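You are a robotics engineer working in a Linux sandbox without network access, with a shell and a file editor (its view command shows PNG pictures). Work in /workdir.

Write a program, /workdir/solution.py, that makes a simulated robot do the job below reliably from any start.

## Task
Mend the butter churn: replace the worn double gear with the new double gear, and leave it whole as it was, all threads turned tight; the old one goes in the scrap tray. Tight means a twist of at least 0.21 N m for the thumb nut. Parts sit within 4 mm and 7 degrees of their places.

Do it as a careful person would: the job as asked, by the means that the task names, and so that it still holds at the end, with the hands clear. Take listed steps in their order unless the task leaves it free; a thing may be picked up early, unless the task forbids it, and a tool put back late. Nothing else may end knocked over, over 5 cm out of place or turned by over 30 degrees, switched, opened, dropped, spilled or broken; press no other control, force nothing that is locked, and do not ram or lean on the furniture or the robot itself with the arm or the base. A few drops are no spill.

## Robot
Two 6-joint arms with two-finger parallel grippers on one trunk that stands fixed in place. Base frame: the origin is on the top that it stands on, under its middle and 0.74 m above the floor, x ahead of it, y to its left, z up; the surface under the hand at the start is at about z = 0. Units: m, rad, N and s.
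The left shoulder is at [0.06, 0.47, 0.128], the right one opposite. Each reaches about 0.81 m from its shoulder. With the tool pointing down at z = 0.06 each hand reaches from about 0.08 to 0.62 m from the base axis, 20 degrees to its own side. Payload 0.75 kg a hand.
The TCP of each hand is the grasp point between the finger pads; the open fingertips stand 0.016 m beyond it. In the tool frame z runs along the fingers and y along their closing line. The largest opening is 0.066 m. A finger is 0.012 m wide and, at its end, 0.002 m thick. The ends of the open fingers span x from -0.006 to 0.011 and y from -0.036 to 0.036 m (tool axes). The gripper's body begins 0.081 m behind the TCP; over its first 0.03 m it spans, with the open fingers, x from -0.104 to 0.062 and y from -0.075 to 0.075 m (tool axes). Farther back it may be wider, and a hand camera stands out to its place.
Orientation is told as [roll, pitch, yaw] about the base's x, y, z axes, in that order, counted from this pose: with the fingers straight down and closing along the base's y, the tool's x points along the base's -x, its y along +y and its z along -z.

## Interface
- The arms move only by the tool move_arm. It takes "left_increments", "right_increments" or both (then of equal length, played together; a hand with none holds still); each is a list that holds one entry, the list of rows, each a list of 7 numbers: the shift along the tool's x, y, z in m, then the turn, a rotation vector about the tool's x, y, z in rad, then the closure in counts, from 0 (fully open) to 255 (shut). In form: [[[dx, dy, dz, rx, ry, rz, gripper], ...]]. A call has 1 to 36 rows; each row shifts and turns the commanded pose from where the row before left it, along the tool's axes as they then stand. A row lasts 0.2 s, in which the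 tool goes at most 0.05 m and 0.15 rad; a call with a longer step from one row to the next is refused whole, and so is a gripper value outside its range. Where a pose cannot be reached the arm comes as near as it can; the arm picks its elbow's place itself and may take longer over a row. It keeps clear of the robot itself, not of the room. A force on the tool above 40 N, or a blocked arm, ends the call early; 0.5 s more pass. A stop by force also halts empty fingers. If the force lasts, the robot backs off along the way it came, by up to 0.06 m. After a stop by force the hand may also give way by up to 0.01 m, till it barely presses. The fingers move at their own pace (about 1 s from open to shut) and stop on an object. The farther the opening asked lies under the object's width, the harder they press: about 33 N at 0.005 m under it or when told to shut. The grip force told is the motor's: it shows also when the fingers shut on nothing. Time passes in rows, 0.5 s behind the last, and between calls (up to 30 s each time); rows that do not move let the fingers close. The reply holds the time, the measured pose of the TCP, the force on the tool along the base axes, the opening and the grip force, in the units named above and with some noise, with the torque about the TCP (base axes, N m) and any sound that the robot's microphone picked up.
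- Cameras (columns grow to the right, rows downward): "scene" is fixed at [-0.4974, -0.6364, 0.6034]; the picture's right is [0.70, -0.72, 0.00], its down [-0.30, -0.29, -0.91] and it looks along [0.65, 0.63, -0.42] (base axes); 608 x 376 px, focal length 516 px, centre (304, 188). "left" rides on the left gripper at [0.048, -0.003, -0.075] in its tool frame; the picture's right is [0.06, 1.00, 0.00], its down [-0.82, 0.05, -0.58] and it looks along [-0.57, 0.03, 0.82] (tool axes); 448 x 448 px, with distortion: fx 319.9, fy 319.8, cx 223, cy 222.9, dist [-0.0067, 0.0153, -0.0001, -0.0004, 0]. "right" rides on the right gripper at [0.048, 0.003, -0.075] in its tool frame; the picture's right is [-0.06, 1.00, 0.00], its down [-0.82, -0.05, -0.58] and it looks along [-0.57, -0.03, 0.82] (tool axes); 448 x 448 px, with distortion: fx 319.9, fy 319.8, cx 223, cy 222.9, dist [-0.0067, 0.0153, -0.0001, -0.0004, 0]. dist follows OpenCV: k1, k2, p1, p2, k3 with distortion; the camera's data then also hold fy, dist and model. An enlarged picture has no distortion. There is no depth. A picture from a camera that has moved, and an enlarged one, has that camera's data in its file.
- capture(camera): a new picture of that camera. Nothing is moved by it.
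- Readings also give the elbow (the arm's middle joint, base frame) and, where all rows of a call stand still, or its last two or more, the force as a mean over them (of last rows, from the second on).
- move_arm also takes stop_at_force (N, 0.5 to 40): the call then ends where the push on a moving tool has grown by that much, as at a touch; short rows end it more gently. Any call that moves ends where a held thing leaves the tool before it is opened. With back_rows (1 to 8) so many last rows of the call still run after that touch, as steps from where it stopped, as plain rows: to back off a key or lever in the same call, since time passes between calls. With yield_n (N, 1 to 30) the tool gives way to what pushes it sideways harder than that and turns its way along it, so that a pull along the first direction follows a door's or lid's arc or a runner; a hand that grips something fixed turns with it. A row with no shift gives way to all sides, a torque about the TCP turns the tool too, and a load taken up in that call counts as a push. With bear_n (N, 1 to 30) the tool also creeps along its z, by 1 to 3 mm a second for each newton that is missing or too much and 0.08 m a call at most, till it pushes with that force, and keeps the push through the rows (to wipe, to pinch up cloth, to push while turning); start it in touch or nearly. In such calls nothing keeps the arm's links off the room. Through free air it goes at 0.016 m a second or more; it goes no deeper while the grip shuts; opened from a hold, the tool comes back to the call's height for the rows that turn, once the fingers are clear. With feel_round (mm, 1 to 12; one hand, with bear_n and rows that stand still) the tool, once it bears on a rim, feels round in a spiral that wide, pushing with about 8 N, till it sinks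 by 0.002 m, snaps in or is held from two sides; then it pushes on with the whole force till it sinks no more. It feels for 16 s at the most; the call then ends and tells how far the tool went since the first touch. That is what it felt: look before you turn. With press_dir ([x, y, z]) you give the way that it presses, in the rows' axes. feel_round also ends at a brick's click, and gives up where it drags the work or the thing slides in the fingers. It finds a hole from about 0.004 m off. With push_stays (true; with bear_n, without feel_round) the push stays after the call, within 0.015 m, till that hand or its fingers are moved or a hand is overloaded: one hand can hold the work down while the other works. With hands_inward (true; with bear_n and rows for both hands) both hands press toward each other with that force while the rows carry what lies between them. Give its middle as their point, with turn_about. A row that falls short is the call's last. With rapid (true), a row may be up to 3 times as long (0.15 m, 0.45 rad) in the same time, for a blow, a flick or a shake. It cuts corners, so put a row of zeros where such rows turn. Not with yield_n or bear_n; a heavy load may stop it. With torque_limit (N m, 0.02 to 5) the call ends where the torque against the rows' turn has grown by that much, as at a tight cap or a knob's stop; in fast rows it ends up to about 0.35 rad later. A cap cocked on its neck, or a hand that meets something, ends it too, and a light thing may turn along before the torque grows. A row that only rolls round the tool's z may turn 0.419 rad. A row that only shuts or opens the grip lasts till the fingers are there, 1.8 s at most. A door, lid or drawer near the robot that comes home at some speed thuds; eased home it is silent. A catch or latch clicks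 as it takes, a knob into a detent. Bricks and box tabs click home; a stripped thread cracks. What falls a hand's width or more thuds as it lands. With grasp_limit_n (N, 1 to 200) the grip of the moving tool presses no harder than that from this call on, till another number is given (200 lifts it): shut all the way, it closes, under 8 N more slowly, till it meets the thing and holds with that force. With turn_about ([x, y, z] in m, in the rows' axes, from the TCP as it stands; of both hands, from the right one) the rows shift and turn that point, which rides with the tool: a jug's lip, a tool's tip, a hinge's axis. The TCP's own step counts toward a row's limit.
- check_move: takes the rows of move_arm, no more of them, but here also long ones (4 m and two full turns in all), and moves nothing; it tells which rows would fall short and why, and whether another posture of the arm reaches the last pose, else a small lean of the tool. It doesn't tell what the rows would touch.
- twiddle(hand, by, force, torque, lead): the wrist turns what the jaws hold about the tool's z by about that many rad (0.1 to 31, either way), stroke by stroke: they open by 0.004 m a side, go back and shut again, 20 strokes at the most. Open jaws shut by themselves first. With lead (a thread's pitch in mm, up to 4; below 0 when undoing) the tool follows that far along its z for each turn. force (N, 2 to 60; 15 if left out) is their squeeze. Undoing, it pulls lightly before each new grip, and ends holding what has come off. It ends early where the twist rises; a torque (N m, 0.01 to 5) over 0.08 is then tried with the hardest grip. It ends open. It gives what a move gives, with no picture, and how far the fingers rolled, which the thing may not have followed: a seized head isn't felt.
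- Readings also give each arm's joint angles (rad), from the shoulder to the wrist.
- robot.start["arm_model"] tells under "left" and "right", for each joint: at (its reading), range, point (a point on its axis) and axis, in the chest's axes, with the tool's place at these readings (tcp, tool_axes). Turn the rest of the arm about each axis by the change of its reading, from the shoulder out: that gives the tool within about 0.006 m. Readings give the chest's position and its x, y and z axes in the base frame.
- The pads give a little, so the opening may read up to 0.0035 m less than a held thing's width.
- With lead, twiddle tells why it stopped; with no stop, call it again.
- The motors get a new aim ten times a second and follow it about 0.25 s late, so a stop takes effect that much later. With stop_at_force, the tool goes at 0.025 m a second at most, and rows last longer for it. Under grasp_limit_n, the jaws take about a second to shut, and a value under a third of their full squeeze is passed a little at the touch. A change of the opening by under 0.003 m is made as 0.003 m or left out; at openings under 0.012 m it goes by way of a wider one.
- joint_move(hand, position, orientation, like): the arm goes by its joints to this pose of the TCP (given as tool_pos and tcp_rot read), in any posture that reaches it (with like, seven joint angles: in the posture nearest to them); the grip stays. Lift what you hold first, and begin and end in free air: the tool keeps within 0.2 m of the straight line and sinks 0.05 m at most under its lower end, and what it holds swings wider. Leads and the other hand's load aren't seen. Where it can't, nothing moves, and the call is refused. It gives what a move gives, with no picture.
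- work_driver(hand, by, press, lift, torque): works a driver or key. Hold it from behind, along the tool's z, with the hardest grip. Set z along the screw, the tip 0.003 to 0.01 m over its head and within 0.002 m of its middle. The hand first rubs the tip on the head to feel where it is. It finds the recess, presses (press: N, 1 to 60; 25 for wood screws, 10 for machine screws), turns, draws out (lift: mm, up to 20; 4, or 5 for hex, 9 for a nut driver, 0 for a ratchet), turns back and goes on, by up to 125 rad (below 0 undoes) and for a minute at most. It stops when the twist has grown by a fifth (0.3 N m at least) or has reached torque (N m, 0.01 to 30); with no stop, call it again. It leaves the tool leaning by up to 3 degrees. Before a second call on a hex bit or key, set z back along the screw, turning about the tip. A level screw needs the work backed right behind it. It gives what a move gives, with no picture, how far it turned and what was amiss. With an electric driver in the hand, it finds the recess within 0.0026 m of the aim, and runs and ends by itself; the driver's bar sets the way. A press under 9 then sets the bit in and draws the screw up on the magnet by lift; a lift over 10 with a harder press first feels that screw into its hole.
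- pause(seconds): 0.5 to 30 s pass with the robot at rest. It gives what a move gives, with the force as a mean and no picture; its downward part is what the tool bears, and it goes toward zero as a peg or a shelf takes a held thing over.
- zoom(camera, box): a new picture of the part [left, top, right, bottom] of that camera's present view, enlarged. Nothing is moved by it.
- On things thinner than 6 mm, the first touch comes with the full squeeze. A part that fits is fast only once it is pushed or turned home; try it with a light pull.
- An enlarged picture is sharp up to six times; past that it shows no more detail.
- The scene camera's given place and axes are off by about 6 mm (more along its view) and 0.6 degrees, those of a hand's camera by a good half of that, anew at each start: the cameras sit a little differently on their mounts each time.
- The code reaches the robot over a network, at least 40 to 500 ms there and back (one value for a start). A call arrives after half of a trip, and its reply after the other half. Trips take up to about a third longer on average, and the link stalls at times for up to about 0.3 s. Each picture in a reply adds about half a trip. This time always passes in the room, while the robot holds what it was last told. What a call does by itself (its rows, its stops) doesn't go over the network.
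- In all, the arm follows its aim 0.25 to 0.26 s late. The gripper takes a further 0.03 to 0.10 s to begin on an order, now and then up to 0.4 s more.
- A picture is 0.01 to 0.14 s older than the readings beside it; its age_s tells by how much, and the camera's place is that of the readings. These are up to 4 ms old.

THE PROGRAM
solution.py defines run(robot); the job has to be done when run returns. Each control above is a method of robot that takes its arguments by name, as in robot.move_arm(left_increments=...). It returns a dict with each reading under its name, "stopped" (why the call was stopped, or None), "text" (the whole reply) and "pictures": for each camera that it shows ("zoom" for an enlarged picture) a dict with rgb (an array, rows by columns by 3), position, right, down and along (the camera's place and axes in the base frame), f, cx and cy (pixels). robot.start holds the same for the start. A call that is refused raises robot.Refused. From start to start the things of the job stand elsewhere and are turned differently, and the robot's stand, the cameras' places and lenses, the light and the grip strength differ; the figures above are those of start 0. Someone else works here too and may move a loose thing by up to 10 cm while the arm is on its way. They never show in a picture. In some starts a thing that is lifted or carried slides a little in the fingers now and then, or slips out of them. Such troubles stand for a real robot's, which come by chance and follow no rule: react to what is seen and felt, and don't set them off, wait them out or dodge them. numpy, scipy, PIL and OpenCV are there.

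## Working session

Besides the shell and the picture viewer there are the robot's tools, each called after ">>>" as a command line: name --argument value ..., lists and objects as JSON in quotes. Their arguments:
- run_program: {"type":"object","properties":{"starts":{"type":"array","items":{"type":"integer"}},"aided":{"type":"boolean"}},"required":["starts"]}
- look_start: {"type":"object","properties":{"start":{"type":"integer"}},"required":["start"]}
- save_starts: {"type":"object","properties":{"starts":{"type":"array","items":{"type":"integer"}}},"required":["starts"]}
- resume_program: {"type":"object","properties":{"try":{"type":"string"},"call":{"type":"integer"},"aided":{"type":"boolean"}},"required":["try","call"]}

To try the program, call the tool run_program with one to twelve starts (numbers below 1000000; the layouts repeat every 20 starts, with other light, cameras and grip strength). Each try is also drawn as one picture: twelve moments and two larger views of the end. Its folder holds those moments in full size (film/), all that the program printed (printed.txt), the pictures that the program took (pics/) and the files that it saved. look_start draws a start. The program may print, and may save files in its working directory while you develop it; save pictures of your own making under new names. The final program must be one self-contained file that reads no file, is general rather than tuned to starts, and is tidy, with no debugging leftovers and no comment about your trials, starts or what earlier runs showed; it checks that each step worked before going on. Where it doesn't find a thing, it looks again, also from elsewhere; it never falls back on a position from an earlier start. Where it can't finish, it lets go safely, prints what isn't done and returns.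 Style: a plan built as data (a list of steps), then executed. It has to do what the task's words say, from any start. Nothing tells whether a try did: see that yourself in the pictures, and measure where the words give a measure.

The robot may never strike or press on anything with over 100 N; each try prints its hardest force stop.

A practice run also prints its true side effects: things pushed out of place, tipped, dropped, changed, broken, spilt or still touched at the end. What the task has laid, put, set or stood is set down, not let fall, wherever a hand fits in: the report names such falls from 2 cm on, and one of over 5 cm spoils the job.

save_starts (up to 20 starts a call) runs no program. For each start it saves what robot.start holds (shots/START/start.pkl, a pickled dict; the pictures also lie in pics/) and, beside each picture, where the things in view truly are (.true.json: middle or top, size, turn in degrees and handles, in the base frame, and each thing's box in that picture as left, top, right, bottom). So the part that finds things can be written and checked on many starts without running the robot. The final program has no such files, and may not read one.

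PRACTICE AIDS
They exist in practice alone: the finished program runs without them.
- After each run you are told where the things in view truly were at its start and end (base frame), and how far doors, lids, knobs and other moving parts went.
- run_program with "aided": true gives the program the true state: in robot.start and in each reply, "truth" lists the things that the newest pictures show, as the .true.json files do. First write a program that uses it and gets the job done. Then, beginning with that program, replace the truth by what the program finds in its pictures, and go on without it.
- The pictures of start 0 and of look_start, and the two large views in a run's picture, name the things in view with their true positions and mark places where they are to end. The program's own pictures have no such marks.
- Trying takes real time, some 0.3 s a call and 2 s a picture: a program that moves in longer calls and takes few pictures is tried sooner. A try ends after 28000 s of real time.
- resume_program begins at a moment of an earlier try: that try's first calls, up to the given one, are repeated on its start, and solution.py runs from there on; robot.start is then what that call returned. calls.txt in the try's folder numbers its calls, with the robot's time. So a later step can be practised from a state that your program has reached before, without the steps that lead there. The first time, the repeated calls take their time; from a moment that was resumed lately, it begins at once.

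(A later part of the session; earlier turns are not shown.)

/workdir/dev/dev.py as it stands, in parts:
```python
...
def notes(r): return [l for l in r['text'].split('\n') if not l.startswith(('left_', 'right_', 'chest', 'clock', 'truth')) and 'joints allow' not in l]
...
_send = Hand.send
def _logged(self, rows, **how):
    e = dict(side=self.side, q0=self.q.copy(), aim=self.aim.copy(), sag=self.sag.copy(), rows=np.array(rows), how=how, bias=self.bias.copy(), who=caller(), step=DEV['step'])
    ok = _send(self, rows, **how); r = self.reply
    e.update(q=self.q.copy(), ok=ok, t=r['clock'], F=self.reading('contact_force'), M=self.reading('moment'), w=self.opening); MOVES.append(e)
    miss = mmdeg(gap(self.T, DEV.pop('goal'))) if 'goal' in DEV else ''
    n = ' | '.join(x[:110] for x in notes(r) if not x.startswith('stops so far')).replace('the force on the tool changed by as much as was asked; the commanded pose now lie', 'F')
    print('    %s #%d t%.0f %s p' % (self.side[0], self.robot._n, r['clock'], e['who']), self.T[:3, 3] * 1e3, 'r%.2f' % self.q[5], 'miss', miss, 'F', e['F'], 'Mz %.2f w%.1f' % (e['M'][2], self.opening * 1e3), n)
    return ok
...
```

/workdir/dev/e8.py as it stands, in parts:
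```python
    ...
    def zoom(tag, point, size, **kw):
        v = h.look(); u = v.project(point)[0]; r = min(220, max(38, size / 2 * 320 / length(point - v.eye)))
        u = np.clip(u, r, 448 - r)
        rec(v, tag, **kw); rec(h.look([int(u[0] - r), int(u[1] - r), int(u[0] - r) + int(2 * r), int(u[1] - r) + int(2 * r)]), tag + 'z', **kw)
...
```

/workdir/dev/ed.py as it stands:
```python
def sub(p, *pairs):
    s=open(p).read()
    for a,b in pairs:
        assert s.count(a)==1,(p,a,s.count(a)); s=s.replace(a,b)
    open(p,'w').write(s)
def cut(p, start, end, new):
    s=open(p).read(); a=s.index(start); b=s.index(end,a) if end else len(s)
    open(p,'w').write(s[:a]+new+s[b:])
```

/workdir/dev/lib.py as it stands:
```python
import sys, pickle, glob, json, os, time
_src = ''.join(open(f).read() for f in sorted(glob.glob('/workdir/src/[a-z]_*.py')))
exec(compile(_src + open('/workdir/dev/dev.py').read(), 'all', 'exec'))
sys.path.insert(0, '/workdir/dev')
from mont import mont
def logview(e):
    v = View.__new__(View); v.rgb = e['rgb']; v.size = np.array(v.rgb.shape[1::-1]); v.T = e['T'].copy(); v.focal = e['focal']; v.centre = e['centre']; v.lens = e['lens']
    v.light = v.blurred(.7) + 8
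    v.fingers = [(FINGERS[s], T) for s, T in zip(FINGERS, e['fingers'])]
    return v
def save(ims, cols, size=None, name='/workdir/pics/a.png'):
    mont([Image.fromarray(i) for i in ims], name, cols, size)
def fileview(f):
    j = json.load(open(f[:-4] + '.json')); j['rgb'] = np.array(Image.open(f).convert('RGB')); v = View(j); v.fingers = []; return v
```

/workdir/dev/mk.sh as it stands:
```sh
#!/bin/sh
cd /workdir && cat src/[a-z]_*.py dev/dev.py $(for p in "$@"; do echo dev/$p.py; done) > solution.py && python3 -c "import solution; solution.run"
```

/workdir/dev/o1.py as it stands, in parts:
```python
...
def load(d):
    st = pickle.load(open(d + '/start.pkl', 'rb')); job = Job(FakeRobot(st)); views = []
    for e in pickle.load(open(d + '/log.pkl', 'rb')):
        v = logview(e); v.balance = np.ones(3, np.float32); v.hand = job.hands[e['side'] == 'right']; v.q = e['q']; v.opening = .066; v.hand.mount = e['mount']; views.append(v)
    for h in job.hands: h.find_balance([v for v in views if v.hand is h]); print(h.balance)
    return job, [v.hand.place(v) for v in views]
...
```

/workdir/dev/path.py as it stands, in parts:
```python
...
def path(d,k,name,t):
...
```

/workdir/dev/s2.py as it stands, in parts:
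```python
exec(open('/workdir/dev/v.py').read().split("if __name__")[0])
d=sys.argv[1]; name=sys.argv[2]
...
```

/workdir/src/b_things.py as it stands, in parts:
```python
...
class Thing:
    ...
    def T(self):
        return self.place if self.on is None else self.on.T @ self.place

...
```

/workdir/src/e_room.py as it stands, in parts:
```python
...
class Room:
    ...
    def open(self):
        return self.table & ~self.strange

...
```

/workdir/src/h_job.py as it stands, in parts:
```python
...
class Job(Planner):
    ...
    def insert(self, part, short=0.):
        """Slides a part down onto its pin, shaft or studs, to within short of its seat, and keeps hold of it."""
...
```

```bash
cd /workdir; grep -n "recognise\|FOUND\|DROP\|^drop\|^==" runs/026_start94/out.txt | cut -c1-230 | sed 's/  */ /g' | tail -32; grep -n "recognise\|FOUND\|DROP\|^drop\|^==" runs/026_start88/out.txt | cut -c1-230 | sed 's/  */ /g' | tail -45
```

```text
19: recognise[13] churn [ 78.52 -204.48 0. ] 0.76/620 0.90/981 0.68/744 [ 77.58 -205.31 0.13] yaw -32.8 tilt 0.4
21: recognise[14] churn [ 79.01 -203.18 0. ] 0.82/767 0.89/1216 0.76/934 [ 78.5 -205.42 -0.3 ] yaw -33.0 tilt 0.7
23: recognise[15] churn [ 80.59 -203.11 0. ] 0.71/744 0.91/1209 0.79/922 [ 81.44 -201.99 -0.24] yaw -33.5 tilt 0.2
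26: recognise[16] churn [ 81.17 -201.77 0. ] 0.79/503 0.86/818 0.68/742 [ 83.54 -195.1 -3.77] yaw -36.2 tilt 1.5
28: recognise[17] churn [ 90.67 -203.38 0. ] 0.77/565 0.84/947 0.66/789 [ 91.77 -201.99 0.55] yaw -35.7 tilt 0.4
30: recognise[18] churn [ 89.9 -203.68 0. ] 0.81/545 0.86/889 0.68/866 [ 89.61 -204.99 0.97] yaw -35.7 tilt 0.4
32: recognise[19] churn [ 88.66 -204.18 0. ] 0.82/530 0.87/851 0.67/788 [ 89.07 -203.95 -0.8 ] yaw -35.6 tilt 0.1
35: recognise[20] scrap tray [289.88 78.62 0. ] 0.62/163 [294.15 73.3 -5.56] yaw 31.9 tilt 0.8
36: recognise[20] scrap tray [293.87 74.43 0. ] 0.68/179 [294.71 73.95 -4.7 ] yaw 27.3 tilt 2.6
37:FOUND scrap tray after 1 pictures at [294. 74. 6.] tilt 3 None view 20
40: recognise[21] new gear [110.99 41.16 -0. ] 0.86/381 0.38/174 0.50/144 0.88/259 [111.34 37.36 9.6 ] yaw -38.8 tilt 179.8
41:FOUND new gear after 1 pictures at [111. 37. -1.] tilt 180 None view 21
43:== lay_aside cap from call 47
61:== lay_aside crank from call 62
78:== lay_aside collar from call 77
94:== unscrew first nut from call 90
179:== drop first nut 75 1 from call 164
194:DROP first nut 75 from [127. -30. 132.]
195:drop first nut 75 1: dropped
198: recognise[43] first nut [115.36 -39.2 0. ] 0.68/133 0.37/60 0.30/125 [111.56 -31.87 -0.91] yaw -0.0 tilt 0.6
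199:FOUND first nut after 1 pictures at [112. -32. 7.] tilt 1 None view 43
201:== drop first nut 85 2 from call 181
212:DROP first nut 85 from [139. -29. 112.]
213:drop first nut 85 2: dropped
216: recognise[45] first nut [140.13 -30.44 0. ] 0.82/134 0.38/53 0.52/120 [138.06 -29.68 -0.58] yaw -0.0 tilt 0.8
217:FOUND first nut after 1 pictures at [138. -30. 7.] tilt 1 None view 45
219:== drop new gear 80 3 from call 194
241:drop new gear 80 3: the fingers do not get round the new gear
262:drop new gear 80 3: the fingers do not get round the new gear
283:drop new gear 80 3: the fingers do not get round the new gear
304:drop new gear 80 3: the fingers do not get round the new gear
325:drop new gear 80 3: the fingers do not get round the new gear
101:== unscrew first nut from call 97
191:== drop first nut 75 1 from call 177
203:DROP first nut 75 from [154. 291. 115.]
204:drop first nut 75 1: dropped
207: recognise[43] first nut [167.42 275.46 0. ] 0.94/117 0.46/57 0.55/103 [167.06 275.83 -1.07] yaw 0.0 tilt 0.2
208:FOUND first nut after 1 pictures at [167. 276. 6.] tilt 0 None view 43
210:== drop first nut 85 2 from call 193
221:DROP first nut 85 from [151. 296. 127.]
222:drop first nut 85 2: dropped
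225: recognise[45] first nut [124.67 287.63 0. ] 0.84/117 0.54/75 0.93/198 [125.21 286.33 13.8 ] yaw -124.3 tilt 179.0
226:FOUND first nut after 1 pictures at [125. 286. 6.] tilt 179 None view 45
241: recognise[48] first nut [129.67 300.28 0. ] 0.78/108 0.49/77 0.87/184 [130.4 299.32 13.59] yaw -13.1 tilt 179.5
242:FOUND first nut after 1 pictures at [130. 299. 6.] tilt 180 None view 48
256: recognise[51] first nut [160.11 302.29 0. ] 0.83/113 0.50/68 0.90/185 [161.06 301.22 13.57] yaw 8.9 tilt 179.6
257:FOUND first nut after 1 pictures at [161. 301. 6.] tilt 180 None view 51
263:drop first nut 85 2: the part slipped out of the left hand
266: recognise[53] first nut [165.15 295.79 0. ] 0.84/111 0.56/74 0.90/180 [166.07 294.7 14.12] yaw -38.8 tilt 179.1
267:FOUND first nut after 1 pictures at [166. 295. 7.] tilt 179 None view 53
281: recognise[56] first nut [124.45 283.01 0. ] 0.84/111 0.51/82 0.92/184 [125.19 281.82 14.21] yaw -143.0 tilt 179.7
282:FOUND first nut after 1 pictures at [125. 282. 7.] tilt 180 None view 56
296: recognise[59] first nut [122.27 283. 0. ] 0.83/110 0.57/77 0.92/187 [123.08 281.76 13.82] yaw -34.5 tilt 179.6
297:FOUND first nut after 1 pictures at [123. 282. 6.] tilt 180 None view 59
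311: recognise[62] first nut [129.48 286. 0. ] 0.86/115 0.55/71 0.93/188 [130.24 284.76 14.08] yaw -104.0 tilt 179.6
312:FOUND first nut after 1 pictures at [130. 285. 7.] tilt 180 None view 62
331: recognise[66] first nut [126.85 281.91 0. ] 0.83/108 0.54/70 0.88/175 [127.65 280.56 13.98] yaw -88.0 tilt 179.6
332:FOUND first nut after 1 pictures at [128. 281. 6.] tilt 180 None view 66
333:drop first nut 85 2: the first nut does not stand free
356: recognise[70] first nut [129.99 280.58 0. ] 0.82/106 0.57/76 0.92/179 [130.77 279.12 13.84] yaw 146.1 tilt 179.5
357:FOUND first nut after 1 pictures at [131. 279. 6.] tilt 179 None view 70
372: recognise[73] first nut [130.3 285.18 0. ] 0.88/117 0.53/87 0.96/194 [130.98 284.15 14.57] yaw -91.1 tilt 179.4
373:FOUND first nut after 1 pictures at [131. 284. 7.] tilt 179 None view 73
387: recognise[76] first nut [165.12 297.15 0. ] 0.82/107 0.58/72 0.93/184 [166.21 295.79 13.76] yaw -122.5 tilt 179.1
388:FOUND first nut after 1 pictures at [166. 296. 6.] tilt 179 None view 76
404:drop first nut 85 2: the part slipped out of the left hand
407: recognise[79] first nut [113.05 293.82 0. ] 0.79/121 0.56/83 0.92/204 [112.94 292.93 13.96] yaw -149.2 tilt 179.4
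408:FOUND first nut after 1 pictures at [113. 293. 6.] tilt 179 None view 79
431: recognise[83] first nut [125.36 286.79 0. ] 0.84/114 0.62/84 0.93/190 [125.92 285.54 14.08] yaw 102.0 tilt 178.9
432:FOUND first nut after 1 pictures at [126. 286. 7.] tilt 179 None view 83
447: recognise[86] first nut [137.24 306.15 0. ] 0.78/109 0.52/76 0.89/188 [137.96 305.35 13.99] yaw -89.6 tilt 179.5
448:FOUND first nut after 1 pictures at [138. 305. 6.] tilt 179 None view 86
462: recognise[89] first nut [166.54 293.61 0. ] 0.88/112 0.54/66 0.95/182 [167.75 292.3 14.12] yaw -54.0 tilt 178.9
463:FOUND first nut after 1 pictures at [168. 292. 7.] tilt 179 None view 89
477: recognise[92] first nut [128.1 286.28 0. ] 0.85/111 0.55/70 0.93/184 [128.86 285.05 13.96] yaw 157.3 tilt 179.8
478:FOUND first nut after 1 pictures at [129. 285. 6.] tilt 180 None view 92
479:drop first nut 85 2: the first nut does not stand free
```

```bash
cd /workdir; sed -n 226,264p runs/026_start88/out.txt | sed 's/  */ /g; s/\[ /[/g' | cut -c1-220; python3 dev/v.py runs/026_start88 4 448 45 46 47 48 49 50 51 52; cp pics/a.png pics/c.png; python3 dev/v.py runs/026_start94 4 448 20 21 43 45 46
```

```text
FOUND first nut after 1 pictures at [125. 286. 6.] tilt 179 None view 45
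 l #207 t444 travel<reach_for<take p [137.25 291.9 46.99] r2.04 miss [1.39 0.1 1.29 0.14 -0.25 -0.21] F [0.6 0. 0.4] Mz -0.02 w43.0 
 see[46] first nut True 0.92/205 change [-0.45 0.06 0.89 -0.08 -0.21 0.32] tilt 179.1 z 14.7
 l #209 t445 go<reach_for<take p [134.09 290.28 39.27] r2.04 miss [1.23 -0.41 0.17 -0.14 0.03 0.21] F [1.4 0.3 1.4] Mz -0.05 w43.0 
 l #210 t447 go<reach_for<take p [125.61 287.82 19.62] r2.06 miss [-1.06 0.4 -0.09 0.01 -0.04 0.16] F [1. -0.3 0.9] Mz -0.02 w43.0 
 l #211 t448 go<settle<reach_for p [126.4 287.1 19.71] r2.06 miss [-0.27 -0.31 -0. -0.01 -0.01 -0.13] F [-1.4 1.5 -0.6] Mz 0.06 w43.0 
 l #212 t449 grip<lift<take p [126.49 287.49 19.98] r2.07 miss F [-1.2 2.8 3.2] Mz 0.02 w29.0 
 l #213 t451 go<lift<take p [134.62 292.84 46.16] r2.05 miss [-0.54 0.87 -0.72 -0.06 0.17 -0.4 ] F [0.1 -0.6 -2.1] Mz 0.03 w29.0 
 l #214 t462 travel<bring<park p [144.83 279.84 64.18] r-0.01 miss [0.77 -0.97 -0.5 -0.06 -0.16 0.26] F [-0.6 1.8 -0.5] Mz 0.02 w29.0 
 see[47] first nut True 0.92/231 change [0.02 -0.09 -0.12 1.05 0.1 -0.52] tilt 119.0 z 59.6
 l #216 t464 go<touch_down<park p [143.17 281.76 40.04] r-0.01 miss [-0.9 0.77 0.18 0.11 0.04 -0.18] F [0.2 -0.9 0. ] Mz 0.02 w29.0 
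 l #217 t467 go<touch_down<park p [143.54 280.39 24.72] r-0.01 miss [-0.53 -0.6 11.86 0.06 0.13 0.04] F [0.9 -1.4 3.5] Mz 0.01 w29.0 stopped in row 10 (left hand): the force on the tool changed by as much as was asked; t
 l #218 t468 grip<let_go<park p [143.33 280.6 24.81] r-0.01 miss F [1.1 0.8 0.1] Mz -0.04 w43.0 
 l #219 t470 go<let_go<park p [150.44 267.58 45.61] r-0.01 miss [-0.47 3.32 -1.3 0.71 0.25 0.19] F [-0.4 -0.2 -2. ] Mz -0.01 w43.0 
 l #220 t472 travel<look_at<look_closely p [134.47 288.97 69.49] r-0.03 miss [-0.92 0.1 1.76 -0.11 -0.13 -0.06] F [1. -0.6 0. ] Mz 0.00 w43.0 
 recognise[48] first nut [129.67 300.28 0. ] 0.78/108 0.49/77 0.87/184 [130.4 299.32 13.59] yaw -13.1 tilt 179.5
FOUND first nut after 1 pictures at [130. 299. 6.] tilt 180 None view 48
 l #222 t481 travel<reach_for<take p [148.25 298.78 42.98] r-0.66 miss [0.18 -0.53 -0.36 -0.26 0.16 0.08] F [-0.4 -0.5 1.8] Mz 0.00 w43.0 
 see[49] first nut True 1.00/176 change [-0.44 0.15 -0.62 0.04 -0.17 -0.37] tilt 179.7 z 13.0
 l #224 t482 go<reach_for<take p [146.2 300.43 35.57] r-0.67 miss [1.36 1.07 0.32 0.21 0.15 0.42] F [-0.2 -0.1 1.9] Mz -0.02 w43.0 
 l #225 t484 go<reach_for<take p [137.96 299.52 16.6 ] r-0.66 miss [0.21 0.09 1.01 0.06 -0.55 -0.27] F [2.1 1.4 9.2] Mz 0.02 w42.7 
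 l #226 t485 grip<lift<take p [137.6 299.43 16.57] r-0.65 miss F [0.3 2.7 13.4] Mz -0.02 w28.8 
 l #227 t487 go<lift<take p [146.78 298.74 42.25] r-0.66 miss [-0.51 -0.54 -1.55 -0.1 0.32 -0.29] F [-0.2 -0.9 -2.3] Mz 0.03 w28.8 
 l #228 t493 travel<bring<park p [144.17 290.35 67.17] r-2.48 miss [-0.74 2.89 -1.6 0.23 0.45 -0.01] F [0.8 1.2 -1. ] Mz 0.00 w28.8 
 see[50] first nut True 0.92/232 change [-1.66 -0.68 0.7 -0.54 0.42 -0.42] tilt 121.6 z 59.5
 l #230 t495 go<touch_down<park p [145.6 284.79 43.98] r-2.55 miss [-0.92 -3.29 0.87 -0.32 0.13 -0.16] F [-1.1 -0.8 0.3] Mz 0.06 w28.8 
 l #231 t498 go<touch_down<park p [147.04 287.05 27.79] r-2.60 miss [0.53 -1.03 11.68 -0.19 -0.49 0.21] F [-1.3 -1. 1.6] Mz -0.04 w28.7 stopped in row 12 (left hand): the force on the tool changed by as much as was asked
 l #232 t499 grip<let_go<park p [146.94 287.16 27.79] r-2.60 miss F [0.4 0.7 -0.6] Mz -0.04 w42.7 
 l #233 t501 go<let_go<park p [129.38 280.48 50.22] r-2.56 miss [-0.28 2.16 0.07 0.58 0.1 0.08] F [0.7 0.2 -1.5] Mz -0.06 w42.7 
 l #234 t507 travel<look_at<look_closely p [146.52 289.19 68.65] r-0.03 miss [-0.07 1. 0.91 0.23 0.06 -0.09] F [-0.8 0.2 1.2] Mz -0.03 w42.7 
 recognise[51] first nut [160.11 302.29 0. ] 0.83/113 0.50/68 0.90/185 [161.06 301.22 13.57] yaw 8.9 tilt 179.6
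FOUND first nut after 1 pictures at [161. 301. 6.] tilt 180 None view 51
 l #236 t515 travel<reach_for<take p [171.27 286.15 42.15] r0.01 miss [1.13 0.16 -1.2 0.3 0.06 0.11] F [-0.3 -0.6 1. ] Mz -0.01 w42.7 
 see[52] first nut True 1.00/178 change [-0.73 0.53 -0.49 0.1 -0.29 -0.17] tilt 179.9 z 13.1
 l #238 t516 go<reach_for<take p [168.51 287.78 35.66] r-0.00 miss [0.67 -1.01 0.31 0.04 -0.26 -0.25] F [0.4 -0.3 1.8] Mz 0.01 w42.7 
 l #239 t518 go<reach_for<take p [163.51 295.02 16.54] r0.00 miss [-0.76 0.11 0.71 -0.24 0.11 0.27] F [0.9 -0.7 6.9] Mz -0.05 w42.7 
 l #240 t519 grip<lift<take p [165.95 296.51 16.31] r-0.00 miss F [0.8 1.6 12.4] Mz 0.03 w28.5 
drop first nut 85 2: the part slipped out of the left hand
 l #242 t523 grip<write_off_drops<take_stock p [169.76 288.26 41.38] r0.00 miss [-1.09 0.16 -2. 0.03 0.17 -0.32] F [0.6 0. 0.4] Mz 0.00 w43.1 
```

View /workdir/pics/c.png

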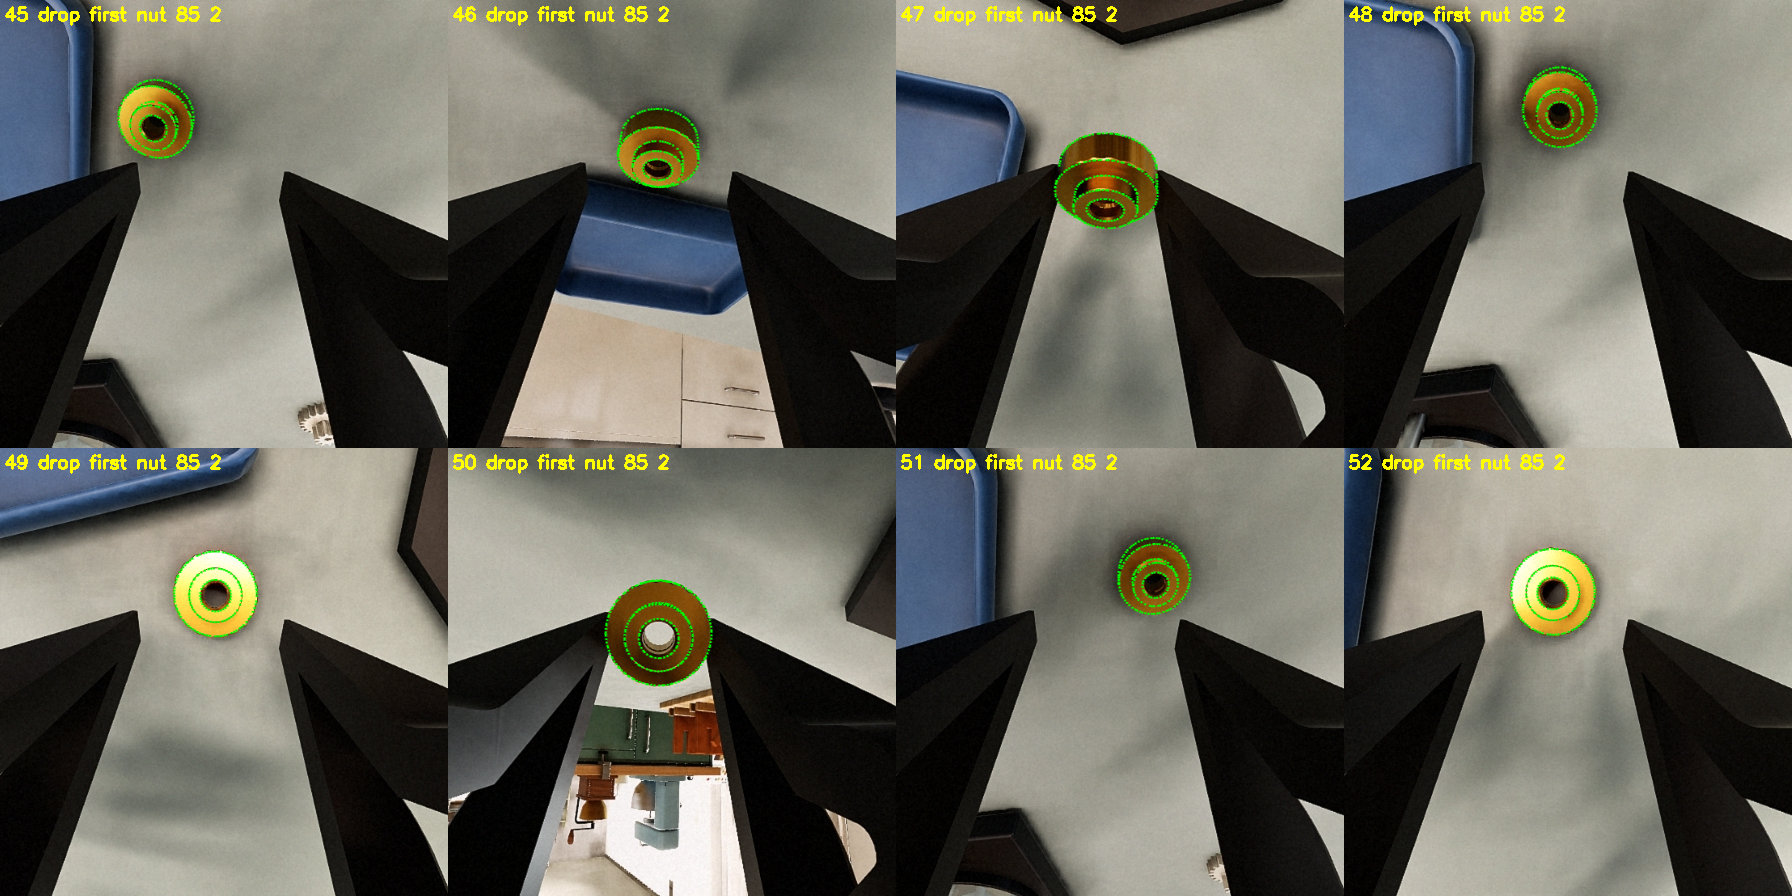

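View /workdir/pics/a.png

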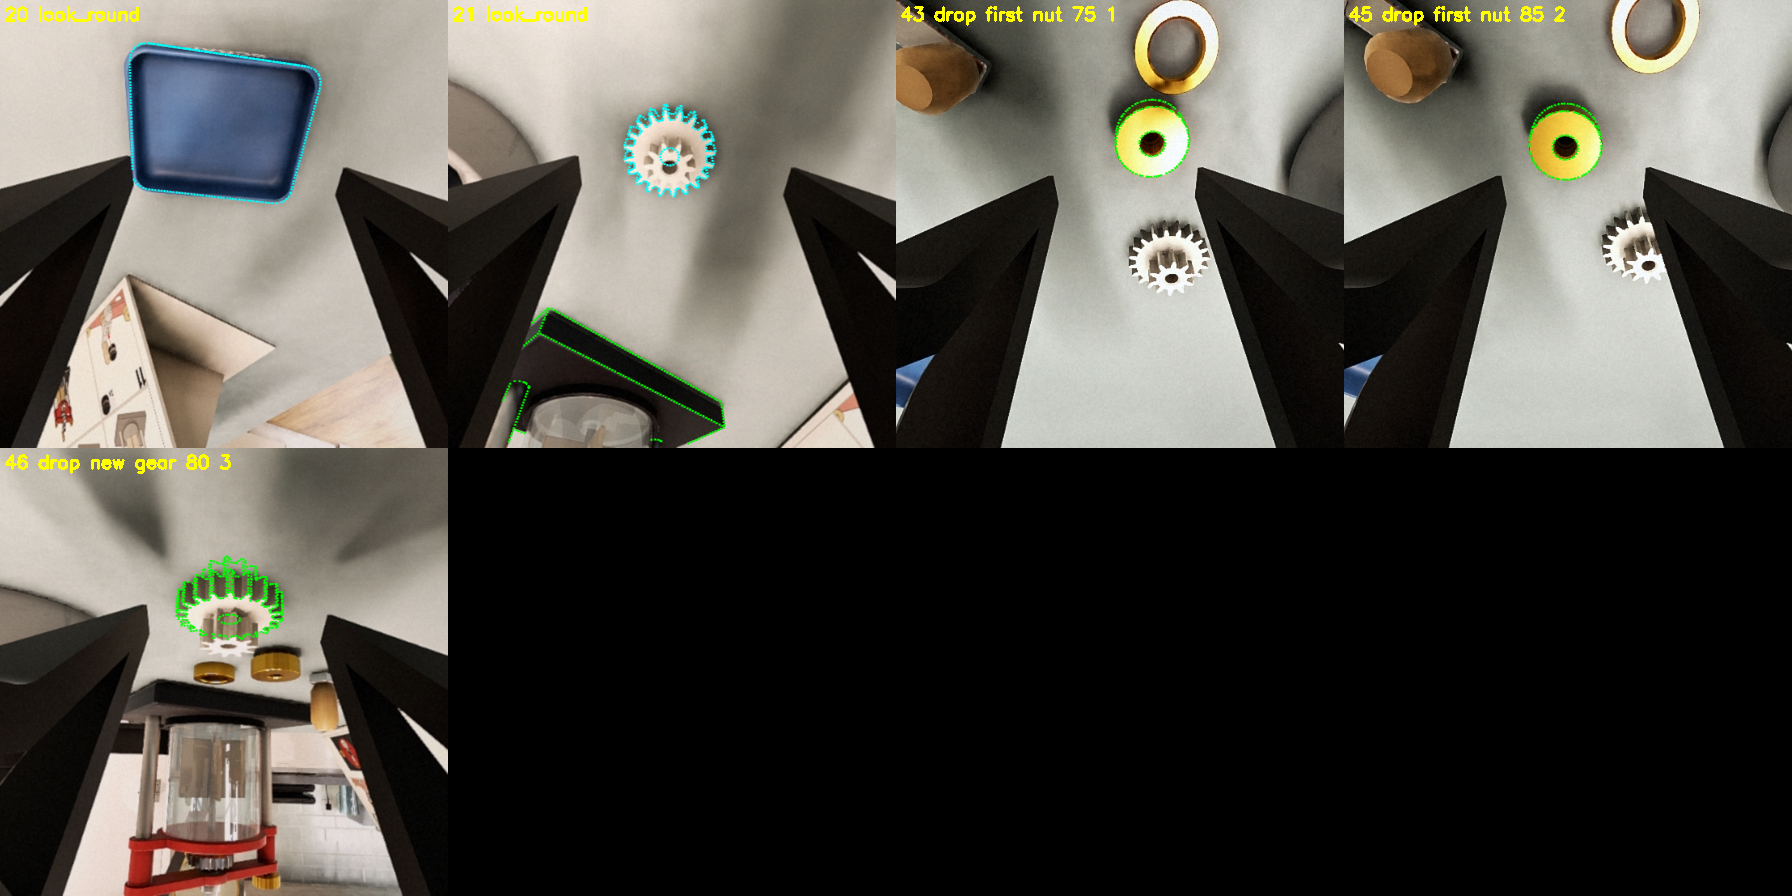

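```bash
cd /workdir; sed -n 388,407p runs/026_start88/out.txt | sed 's/  */ /g; s/\[ /[/g' | cut -c1-200; sed -n 238,243p runs/026_start88/calls.txt; grep -c "" runs/026_start88/printed.txt; ls runs/026_start88 | head -30; python3 - <<'E'
import sys; sys.path.insert(0,'/workdir/dev')
from ed import sub, cut
sub('dev/dev.py',("    ok = _send(self, rows, **how); r = self.reply\n","""    try: ok = _send(self, rows, **how)
    except Failed:
        print('    LOST #%d' % self.robot._n, self.T[:3, 3] * 1e3, self.opening, notes(self.reply)); raise
    r = self.reply
"""))
E
cat > dev/p6.py <<'E'
def _run(robot):
    import pickle
    M = pickle.load(open('/workdir/runs/026_start88/moves.pkl', 'rb'))
    print(robot.start['left_tool_pos'], robot.start['left_gripper_width'])
    r = robot.move_arm(left_increments=[[[0, 0, -.0047, 0, 0, 0, 255]] * 6 + [[0] * 6 + [255]]])
    print(notes(r), r['left_tool_pos'], r['left_gripper_width'])
    robot.capture(camera='left')
E
sh dev/mk.sh p6
```

```text
FOUND first nut after 1 pictures at [166. 296. 6.] tilt 179 None view 76
 l #360 t815 travel<reach_for<take p [176.52 279.92 46.76] r0.00 miss [1.51 -0.63 3.28 0.25 -0.07 0.15] F [1. 0.1 1.9] Mz 0.01 w42.9 
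 see[77] first nut True 0.99/170 change [-0.76 0.45 -0.91 -0.07 -0.23 0.03] tilt 179.3 z 12.9
 l #362 t817 go<reach_for<take p [171.14 282.94 33.99] r-0.00 miss [-1.66 -0.46 -1.11 -0.02 0.2 0.32] F [0.3 -0.8 1.5] Mz 0.01 w42.9 
 l #363 t819 go<reach_for<take p [170.25 289.37 16.45] r0.00 miss [0.96 -0.22 1.1 -0.27 -0.09 -0.16] F [1.3 0.4 3.7] Mz 0.04 w42.9 stopped in row 5 (left hand): the force on the tool changed by as muc
 l #364 t820 go<reach_for<take p [173.43 281.33 41.7 ] r-0.01 miss [-0.72 0.29 -0.92 0.05 -0.13 0.24] F [1. -0.9 -1.9] Mz -0.04 w42.9 
 l #365 t822 travel<reach_for<take p [173.77 281.02 42.9 ] r0.01 miss [-0.43 0.09 0.31 -0.2 0.24 -0.1 ] F [-1.4 2.6 -0.1] Mz -0.03 w42.9 
 see[78] first nut True 0.99/174 change [-0.16 -0.23 0.39 -0.06 -0.13 0.18] tilt 179.4 z 13.2
 l #367 t824 go<reach_for<take p [173.54 284.05 35.71] r-0.00 miss [0.85 0.92 0.23 0.31 0.19 -0.05] F [-0.1 -0.7 1.4] Mz 0.02 w42.9 
 l #368 t826 go<reach_for<take p [169.32 288.39 16.61] r-0.01 miss [0.14 -0.92 0.78 0.05 -0.24 0.02] F [0.8 -0.7 8.6] Mz -0.01 w42.9 
 l #369 t827 go<settle<reach_for p [169.37 288.38 16.43] r-0.00 miss [0.19 -0.92 0.59 -0.14 0.04 -0.36] F [0.5 -1.5 14.2] Mz -0.02 w42.9 
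 l #370 t828 go<settle<reach_for p [169.37 288.28 16.43] r-0.00 miss [0.19 -1.03 0.59 -0.14 0.04 -0.36] F [-0.3 -1.8 16.4] Mz -0.14 w42.9 
 l #371 t829 go<settle<reach_for p [169.37 288.38 16.45] r-0.00 miss [0.19 -0.93 0.61 -0.26 -0.09 -0.38] F [0.9 -3.3 18.4] Mz -0.21 w42.9 
 l #372 t830 go<settle<reach_for p [169.48 288.38 16.46] r-0.00 miss [0.3 -0.93 0.62 -0.31 -0.12 -0.37] F [1.2 -4.3 18.7] Mz -0.20 w42.9 
 l #373 t831 grip<lift<take p [167.82 288.78 16.56] r-0.01 miss F [0.7 -5. 17.9] Mz 0.04 w28.6 
 l #374 t833 go<lift<take p [171.58 284.76 39.39] r-0.03 miss [-1.17 4.37 -4.37 0.95 0.05 0.87] F [0.8 -0.8 -2.1] Mz 0.00 w28.6 
drop first nut 85 2: the part slipped out of the left hand
 l #376 t840 grip<write_off_drops<take_stock p [151.46 300. 63.16] r1.30 miss [6.43 7.72 -5.35 42.8 -2.84 33.77] F [-0.6 1. -0.7] Mz 0.06 w43.1 
 l #377 t843 travel<look_at<look_closely p [143.1 303. 67.43] r-0.02 miss [0.22 0.06 -0.31 0.14 0.1 -0.18] F [0.2 -2. -0.2] Mz 0.00 w43.1 
 recognise[79] first nut [113.05 293.82 0. ] 0.79/121 0.56/83 0.92/204 [112.94 292.93 13.96] yaw -149.2 tilt 179.4
238 517.9 s move_arm
239 519.1 s move_arm
240 521.3 s move_arm
241 522.7 s move_arm
242 524.9 s move_arm
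243 525.0 s capture
14
calls.txt
film
film.png
log.pkl
moves.pkl
out.txt
pics
printed.txt
solution.py
start.pkl
state_0001.pkl
state_0049.pkl
state_0063.pkl
state_0080.pkl
state_0097.pkl
state_0177.pkl
state_0193.pkl
state_0445.pkl
```

>>> resume_program --try "026_start88" --call 239 --aided true

```text
start 88: the program ran to its end; ended at 522 s after 2 calls; force stops 0; side effects: none; picture: runs/027_start88/film.png
truly, at the start (base frame, m): churn frame middle [0.182, -0.007, 0.096], turned -48.0 degrees; churn jar middle [0.182, -0.007, 0.078], turned -48.0 degrees; churn paddle middle [0.182, -0.007, 0.094], turned -48.0 degrees; gear plate middle [0.182, -0.007, 0.148], turned -48.0 degrees; new double gear middle [0.36, 0.127, 0.011], turned -111.0 degrees; crank gear middle [0.182, -0.007, 0.183], turned -48.0 degrees; gear bridge middle [0.182, -0.007, 0.16], turned -48.0 degrees; crank collar middle [0.182, -0.007, 0.183], turned -48.0 degrees; churn crank middle [0.185, -0.004, 0.208], turned -48.0 degrees; crank cap middle [0.182, -0.007, 0.211], turned -48.0 degrees; thumb nut middle [0.133, 0.046, 0.186], turned -48.0 degrees; thumb nut middle [0.23, -0.061, 0.186], turned -48.0 degrees; worn double gear middle [0.157, -0.029, 0.153], turned -48.0 degrees; churn scrap top [0.056, 0.25, 0.004], turned -73.0 degrees; leaflet middle [0.478, -0.194, 0.133], turned -82.0 degrees; scrap tray middle [0.056, 0.25, 0.011], turned -73.0 degrees
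truly, at the end (base frame, m): churn frame middle [0.179, -0.007, 0.096], turned -49.0 degrees; churn jar middle [0.179, -0.007, 0.078], turned -49.0 degrees; churn paddle middle [0.179, -0.007, 0.094], turned -49.0 degrees; gear plate middle [0.179, -0.007, 0.148], turned -49.0 degrees; new double gear middle [0.36, 0.127, 0.011], turned -111.0 degrees; crank gear middle [0.18, -0.007, 0.183], turned -49.0 degrees; gear bridge middle [0.179, -0.007, 0.16], turned -49.0 degrees; crank collar middle [0.061, -0.268, 0.005], turned 2.0 degrees; churn crank middle [0.162, -0.296, 0.021], turned 1.0 degrees; crank cap middle [0.111, -0.277, 0.008], turned -43.0 degrees; thumb nut middle [0.148, 0.302, 0.008], turned -103.0 degrees; thumb nut middle [0.226, -0.062, 0.186], turned -49.0 degrees; worn double gear middle [0.155, -0.028, 0.153], turned -49.0 degrees; churn scrap top [0.056, 0.25, 0.004], turned -73.0 degrees; scrap tray middle [0.056, 0.25, 0.011], turned -73.0 degrees; window gable middle [0.32, 0.575, 0.073], turned 90.0 degrees
[0.1676, 0.3085, 0.019] 0.0285
['stopped in row 7 (left hand): the held thing left the tool; the commanded pose is now the measured one'] [0.1677, 0.3022, 0.0391] 0.0
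```

```bash
cd /workdir; cat > dev/p6.py <<'E'
def _run(robot):
    def mv(rows, **k):
        r = robot.move_arm(left_increments=[rows], **k); print(notes(r), r['left_tool_pos'], r['left_gripper_width'], r['left_contact_force'], r['left_grip_force'])
    ims = []
    def pic(): ims.append(robot.zoom(camera='left', box=[130, 90, 300, 260])['pictures']['zoom']['rgb'])
    pic()
    for k in range(7):
        mv([[0, 0, -.006, 0, 0, 0, 255]] + [[0] * 6 + [255]]); pic()
    Image.fromarray(np.vstack([np.hstack([cv2.resize(i, (400, 400)) for i in ims[k:k + 4]]) for k in (0, 4)])).save('/workdir/pics/a.png')
E
sh dev/mk.sh p6
```

```text
(no output)
```

>>> resume_program --try "026_start88" --call 239 --aided true

```text
start 88: the program ran to its end; ended at 527 s after 15 calls; force stops 0; side effects: churn nut0 is still touched; picture: runs/028_start88/film.png
truly, at the start (base frame, m): churn frame middle [0.182, -0.007, 0.096], turned -48.0 degrees; churn jar middle [0.182, -0.007, 0.078], turned -48.0 degrees; churn paddle middle [0.182, -0.007, 0.094], turned -48.0 degrees; gear plate middle [0.182, -0.007, 0.148], turned -48.0 degrees; new double gear middle [0.36, 0.127, 0.011], turned -111.0 degrees; crank gear middle [0.182, -0.007, 0.183], turned -48.0 degrees; gear bridge middle [0.182, -0.007, 0.16], turned -48.0 degrees; crank collar middle [0.182, -0.007, 0.183], turned -48.0 degrees; churn crank middle [0.185, -0.004, 0.208], turned -48.0 degrees; crank cap middle [0.182, -0.007, 0.211], turned -48.0 degrees; thumb nut middle [0.133, 0.046, 0.186], turned -48.0 degrees; thumb nut middle [0.23, -0.061, 0.186], turned -48.0 degrees; worn double gear middle [0.157, -0.029, 0.153], turned -48.0 degrees; churn scrap top [0.056, 0.25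, 0.004], turned -73.0 degrees; leaflet middle [0.478, -0.194, 0.133], turned -82.0 degrees; scrap tray middle [0.056, 0.25, 0.011], turned -73.0 degrees
truly, at the end (base frame, m): churn frame middle [0.179, -0.007, 0.096], turned -49.0 degrees; churn jar middle [0.179, -0.007, 0.078], turned -49.0 degrees; churn paddle middle [0.179, -0.007, 0.094], turned -49.0 degrees; gear plate middle [0.179, -0.007, 0.148], turned -49.0 degrees; crank gear middle [0.18, -0.007, 0.183], turned -49.0 degrees; gear bridge middle [0.179, -0.007, 0.16], turned -49.0 degrees; crank collar middle [0.061, -0.268, 0.005], turned 2.0 degrees; churn crank middle [0.162, -0.296, 0.021], turned 1.0 degrees; crank cap middle [0.111, -0.277, 0.008], turned -43.0 degrees; thumb nut middle [0.157, 0.295, 0.039], turned -100.0 degrees; thumb nut middle [0.226, -0.062, 0.186], turned -49.0 degrees; worn double gear middle [0.155, -0.028, 0.153], turned -49.0 degrees; churn scrap top [0.056, 0.25, 0.004], turned -73.0 degrees; scrap tray middle [0.056, 0.25, 0.011], turned -73.0 degrees; window gable middle [0.32, 0.575, 0.073], turned 90.0 degrees; door gable middle [0.38, 0.575, 0.073], turned 90.0 degrees
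[] [0.1643, 0.3089, 0.0201] 0.0285 [-0.4, 0.3, -1.1] 33.3
[] [0.1641, 0.3085, 0.0239] 0.0285 [-0.5, -0.1, -2.5] 33.3
[] [0.1655, 0.3062, 0.0288] 0.0285 [0.0, 0.5, -1.9] 33.2
[] [0.1669, 0.3034, 0.0337] 0.0285 [0.0, -0.2, -2.2] 32.7
[] [0.1677, 0.3012, 0.0386] 0.0285 [0.6, 0.0, -1.7] 33.3
[] [0.1685, 0.2991, 0.0444] 0.0285 [0.3, -0.1, -2.1] 33.4
[] [0.1697, 0.2968, 0.0498] 0.0285 [0.2, 0.3, -2.2] 33.0
```

View /workdir/pics/a.png

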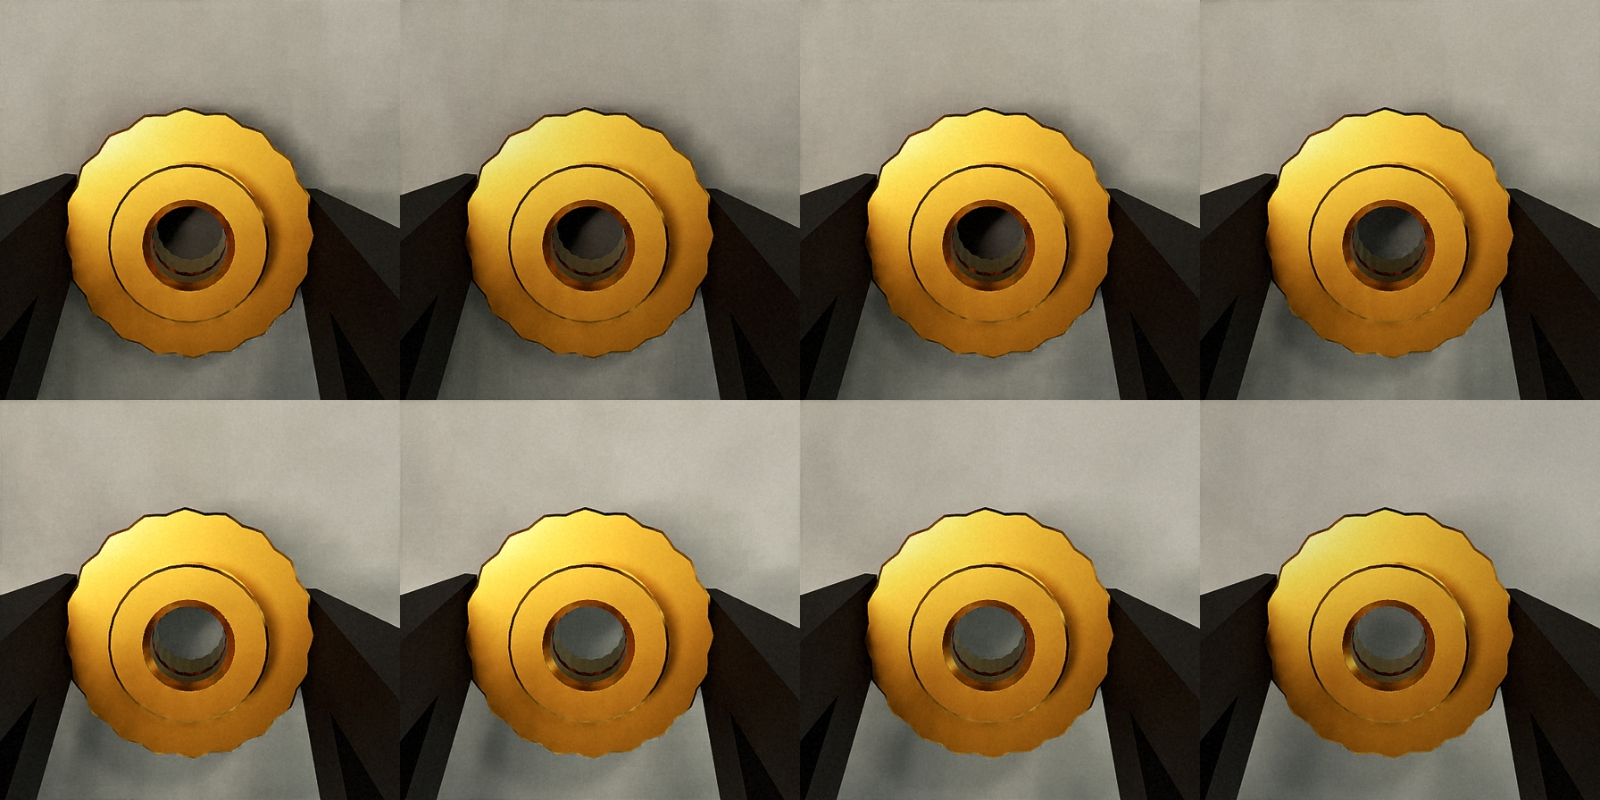

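```bash
cd /workdir; grep -h "recognise.*scrap tray" runs/02[0-6]*/out.txt | sed 's/  */ /g' | cut -c1-140; grep -h "see.*scrap tray" runs/02[0-6]*/out.txt | sed 's/  */ /g' | cut -c1-140; python3 dev/v.py runs/026_start94 2 896 20; cp pics/a.png pics/c.png; RAW=1 python3 dev/v.py runs/026_start94 2 896 20; python3 -c "
from PIL import Image
a=Image.open('pics/a.png').crop((200,40,720,460)).resize((1040,840));c=Image.open('pics/c.png').crop((200,40,720,460)).resize((1040,840));o=Image.new('RGB',(2080,840));o.paste(a,(0,0));o.paste(c,(1040,0));o.save('pics/a.png')"
```

```text
 recognise[40] scrap tray [ 85.21 157.99 0. ] 0.96/230 [ 88.56 147.68 -7.47] yaw 107.9 tilt 0.5
 recognise[20] scrap tray [312.88 95.21 0. ] 0.85/158 [315.63 87.79 -1.26] yaw 105.6 tilt 0.8
 recognise[20] scrap tray [137.51 235.69 0. ] 0.98/235 [143.83 225.24 -8.14] yaw 123.9 tilt 0.5
 recognise[20] scrap tray [175.79 133.09 0. ] 0.91/175 [175.87 125.27 -3.08] yaw 63.1 tilt 0.9
 recognise[20] scrap tray [291.09 86.87 0. ] 0.95/189 [292.37 81.05 -2.83] yaw 81.2 tilt 0.7
 recognise[20] scrap tray [141.92 165.08 0. ] 0.92/230 [145.24 155.66 -10.71] yaw 41.6 tilt 1.3
 recognise[20] scrap tray [ 93.64 152.27 0. ] 0.88/211 [ 92.69 143.67 -5.26] yaw 82.7 tilt 1.9
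 recognise[20] scrap tray [ 46.75 157.12 0. ] 0.95/242 [ 46.3 151.87 -0.85] yaw 9.9 tilt 1.1
 recognise[20] scrap tray [ 17.81 169.88 0. ] 0.86/177 [ 16.14 162.4 -2.45] yaw 60.8 tilt 1.8
 recognise[20] scrap tray [310.71 95.26 0. ] 0.92/221 [314.47 87.02 -6.46] yaw 105.7 tilt 0.7
 recognise[20] scrap tray [171.96 132.19 0. ] 0.94/191 [174.67 127.31 -3.38] yaw 62.5 tilt 1.1
 recognise[20] scrap tray [ 85.13 161.24 0. ] 0.96/230 [ 89.11 148.43 -7.32] yaw 107.9 tilt 2.1
 recognise[20] scrap tray [259.61 195.27 0. ] 0.95/192 [262.45 186.68 -4.5 ] yaw 82.2 tilt 0.7
 recognise[20] scrap tray [ 58.6 258.35 0. ] 0.77/211 [ 63.12 243.6 -10.9 ] yaw 106.4 tilt 1.6
 recognise[20] scrap tray [ 14.05 171.39 0. ] 0.86/173 [ 16.11 162.17 -3.81] yaw 60.8 tilt 2.4
 recognise[20] scrap tray [ 13.51 170.62 0. ] 0.85/172 [ 15.49 161.33 -2.99] yaw 60.6 tilt 2.7
 recognise[20] scrap tray [255.66 89.93 0. ] 0.95/222 [262.09 83.59 -6.92] yaw 146.5 tilt 0.3
 recognise[20] scrap tray [ 69.56 250.49 0. ] 0.91/176 [ 70.54 243.33 -1.82] yaw 61.2 tilt 0.6
 recognise[20] scrap tray [258.9 196.01 0. ] 0.90/226 [259.97 190.97 -1.18] yaw 82.7 tilt 1.3
 recognise[20] scrap tray [ 60.79 256.66 0. ] 0.82/231 [ 60.86 245.58 -6.69] yaw 106.2 tilt 1.4
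 recognise[20] scrap tray [289.88 78.62 0. ] 0.62/163 [294.15 73.3 -5.56] yaw 31.9 tilt 0.8
 recognise[20] scrap tray [293.87 74.43 0. ] 0.68/179 [294.71 73.95 -4.7 ] yaw 27.3 tilt 2.6
 see[7] scrap tray True 0.93/141 change [ 0.3 0.62 -0.19 -0.82 0.79 0.13] tilt 0.1 z -3.6
 see[8] scrap tray True 0.69/282 0.62/260 change [ 0.29 -0.22 2.15 1.03 -0.14 -0.17] tilt 1.1 z -1.4
 see[72] scrap tray True 0.93/115 change [-1.09 2.08 0.54 2.2 0.69 0.14] tilt 0.2 z -6.8
 see[73] scrap tray True 0.94/126 change [ 0.26 0.35 -0.26 0.02 -0.08 0.05] tilt 0.2 z -7.0
 see[74] scrap tray True 0.92/124 change [ 0.05 -0.47 0.17 0.17 -0.05 -0.01] tilt 0.3 z -6.9
 see[59] scrap tray True 0.99/106 change [-1.26 -0.47 -1.91 1.55 2.2 0.35] tilt 0.2 z -4.9
 see[60] scrap tray True 0.85/285 change [-0.35 0.61 1.7 0.13 -1. -0.13] tilt 0.8 z -3.2
 see[83] scrap tray True 0.94/139 change [ 0.79 -0.68 1.76 -1.05 -1.18 -0.17] tilt 0.3 z 0.6
 see[84] scrap tray True 0.78/293 change [ 0.23 0.1 -0.02 0.56 -0.84 0.36] tilt 1.1 z 0.6
```

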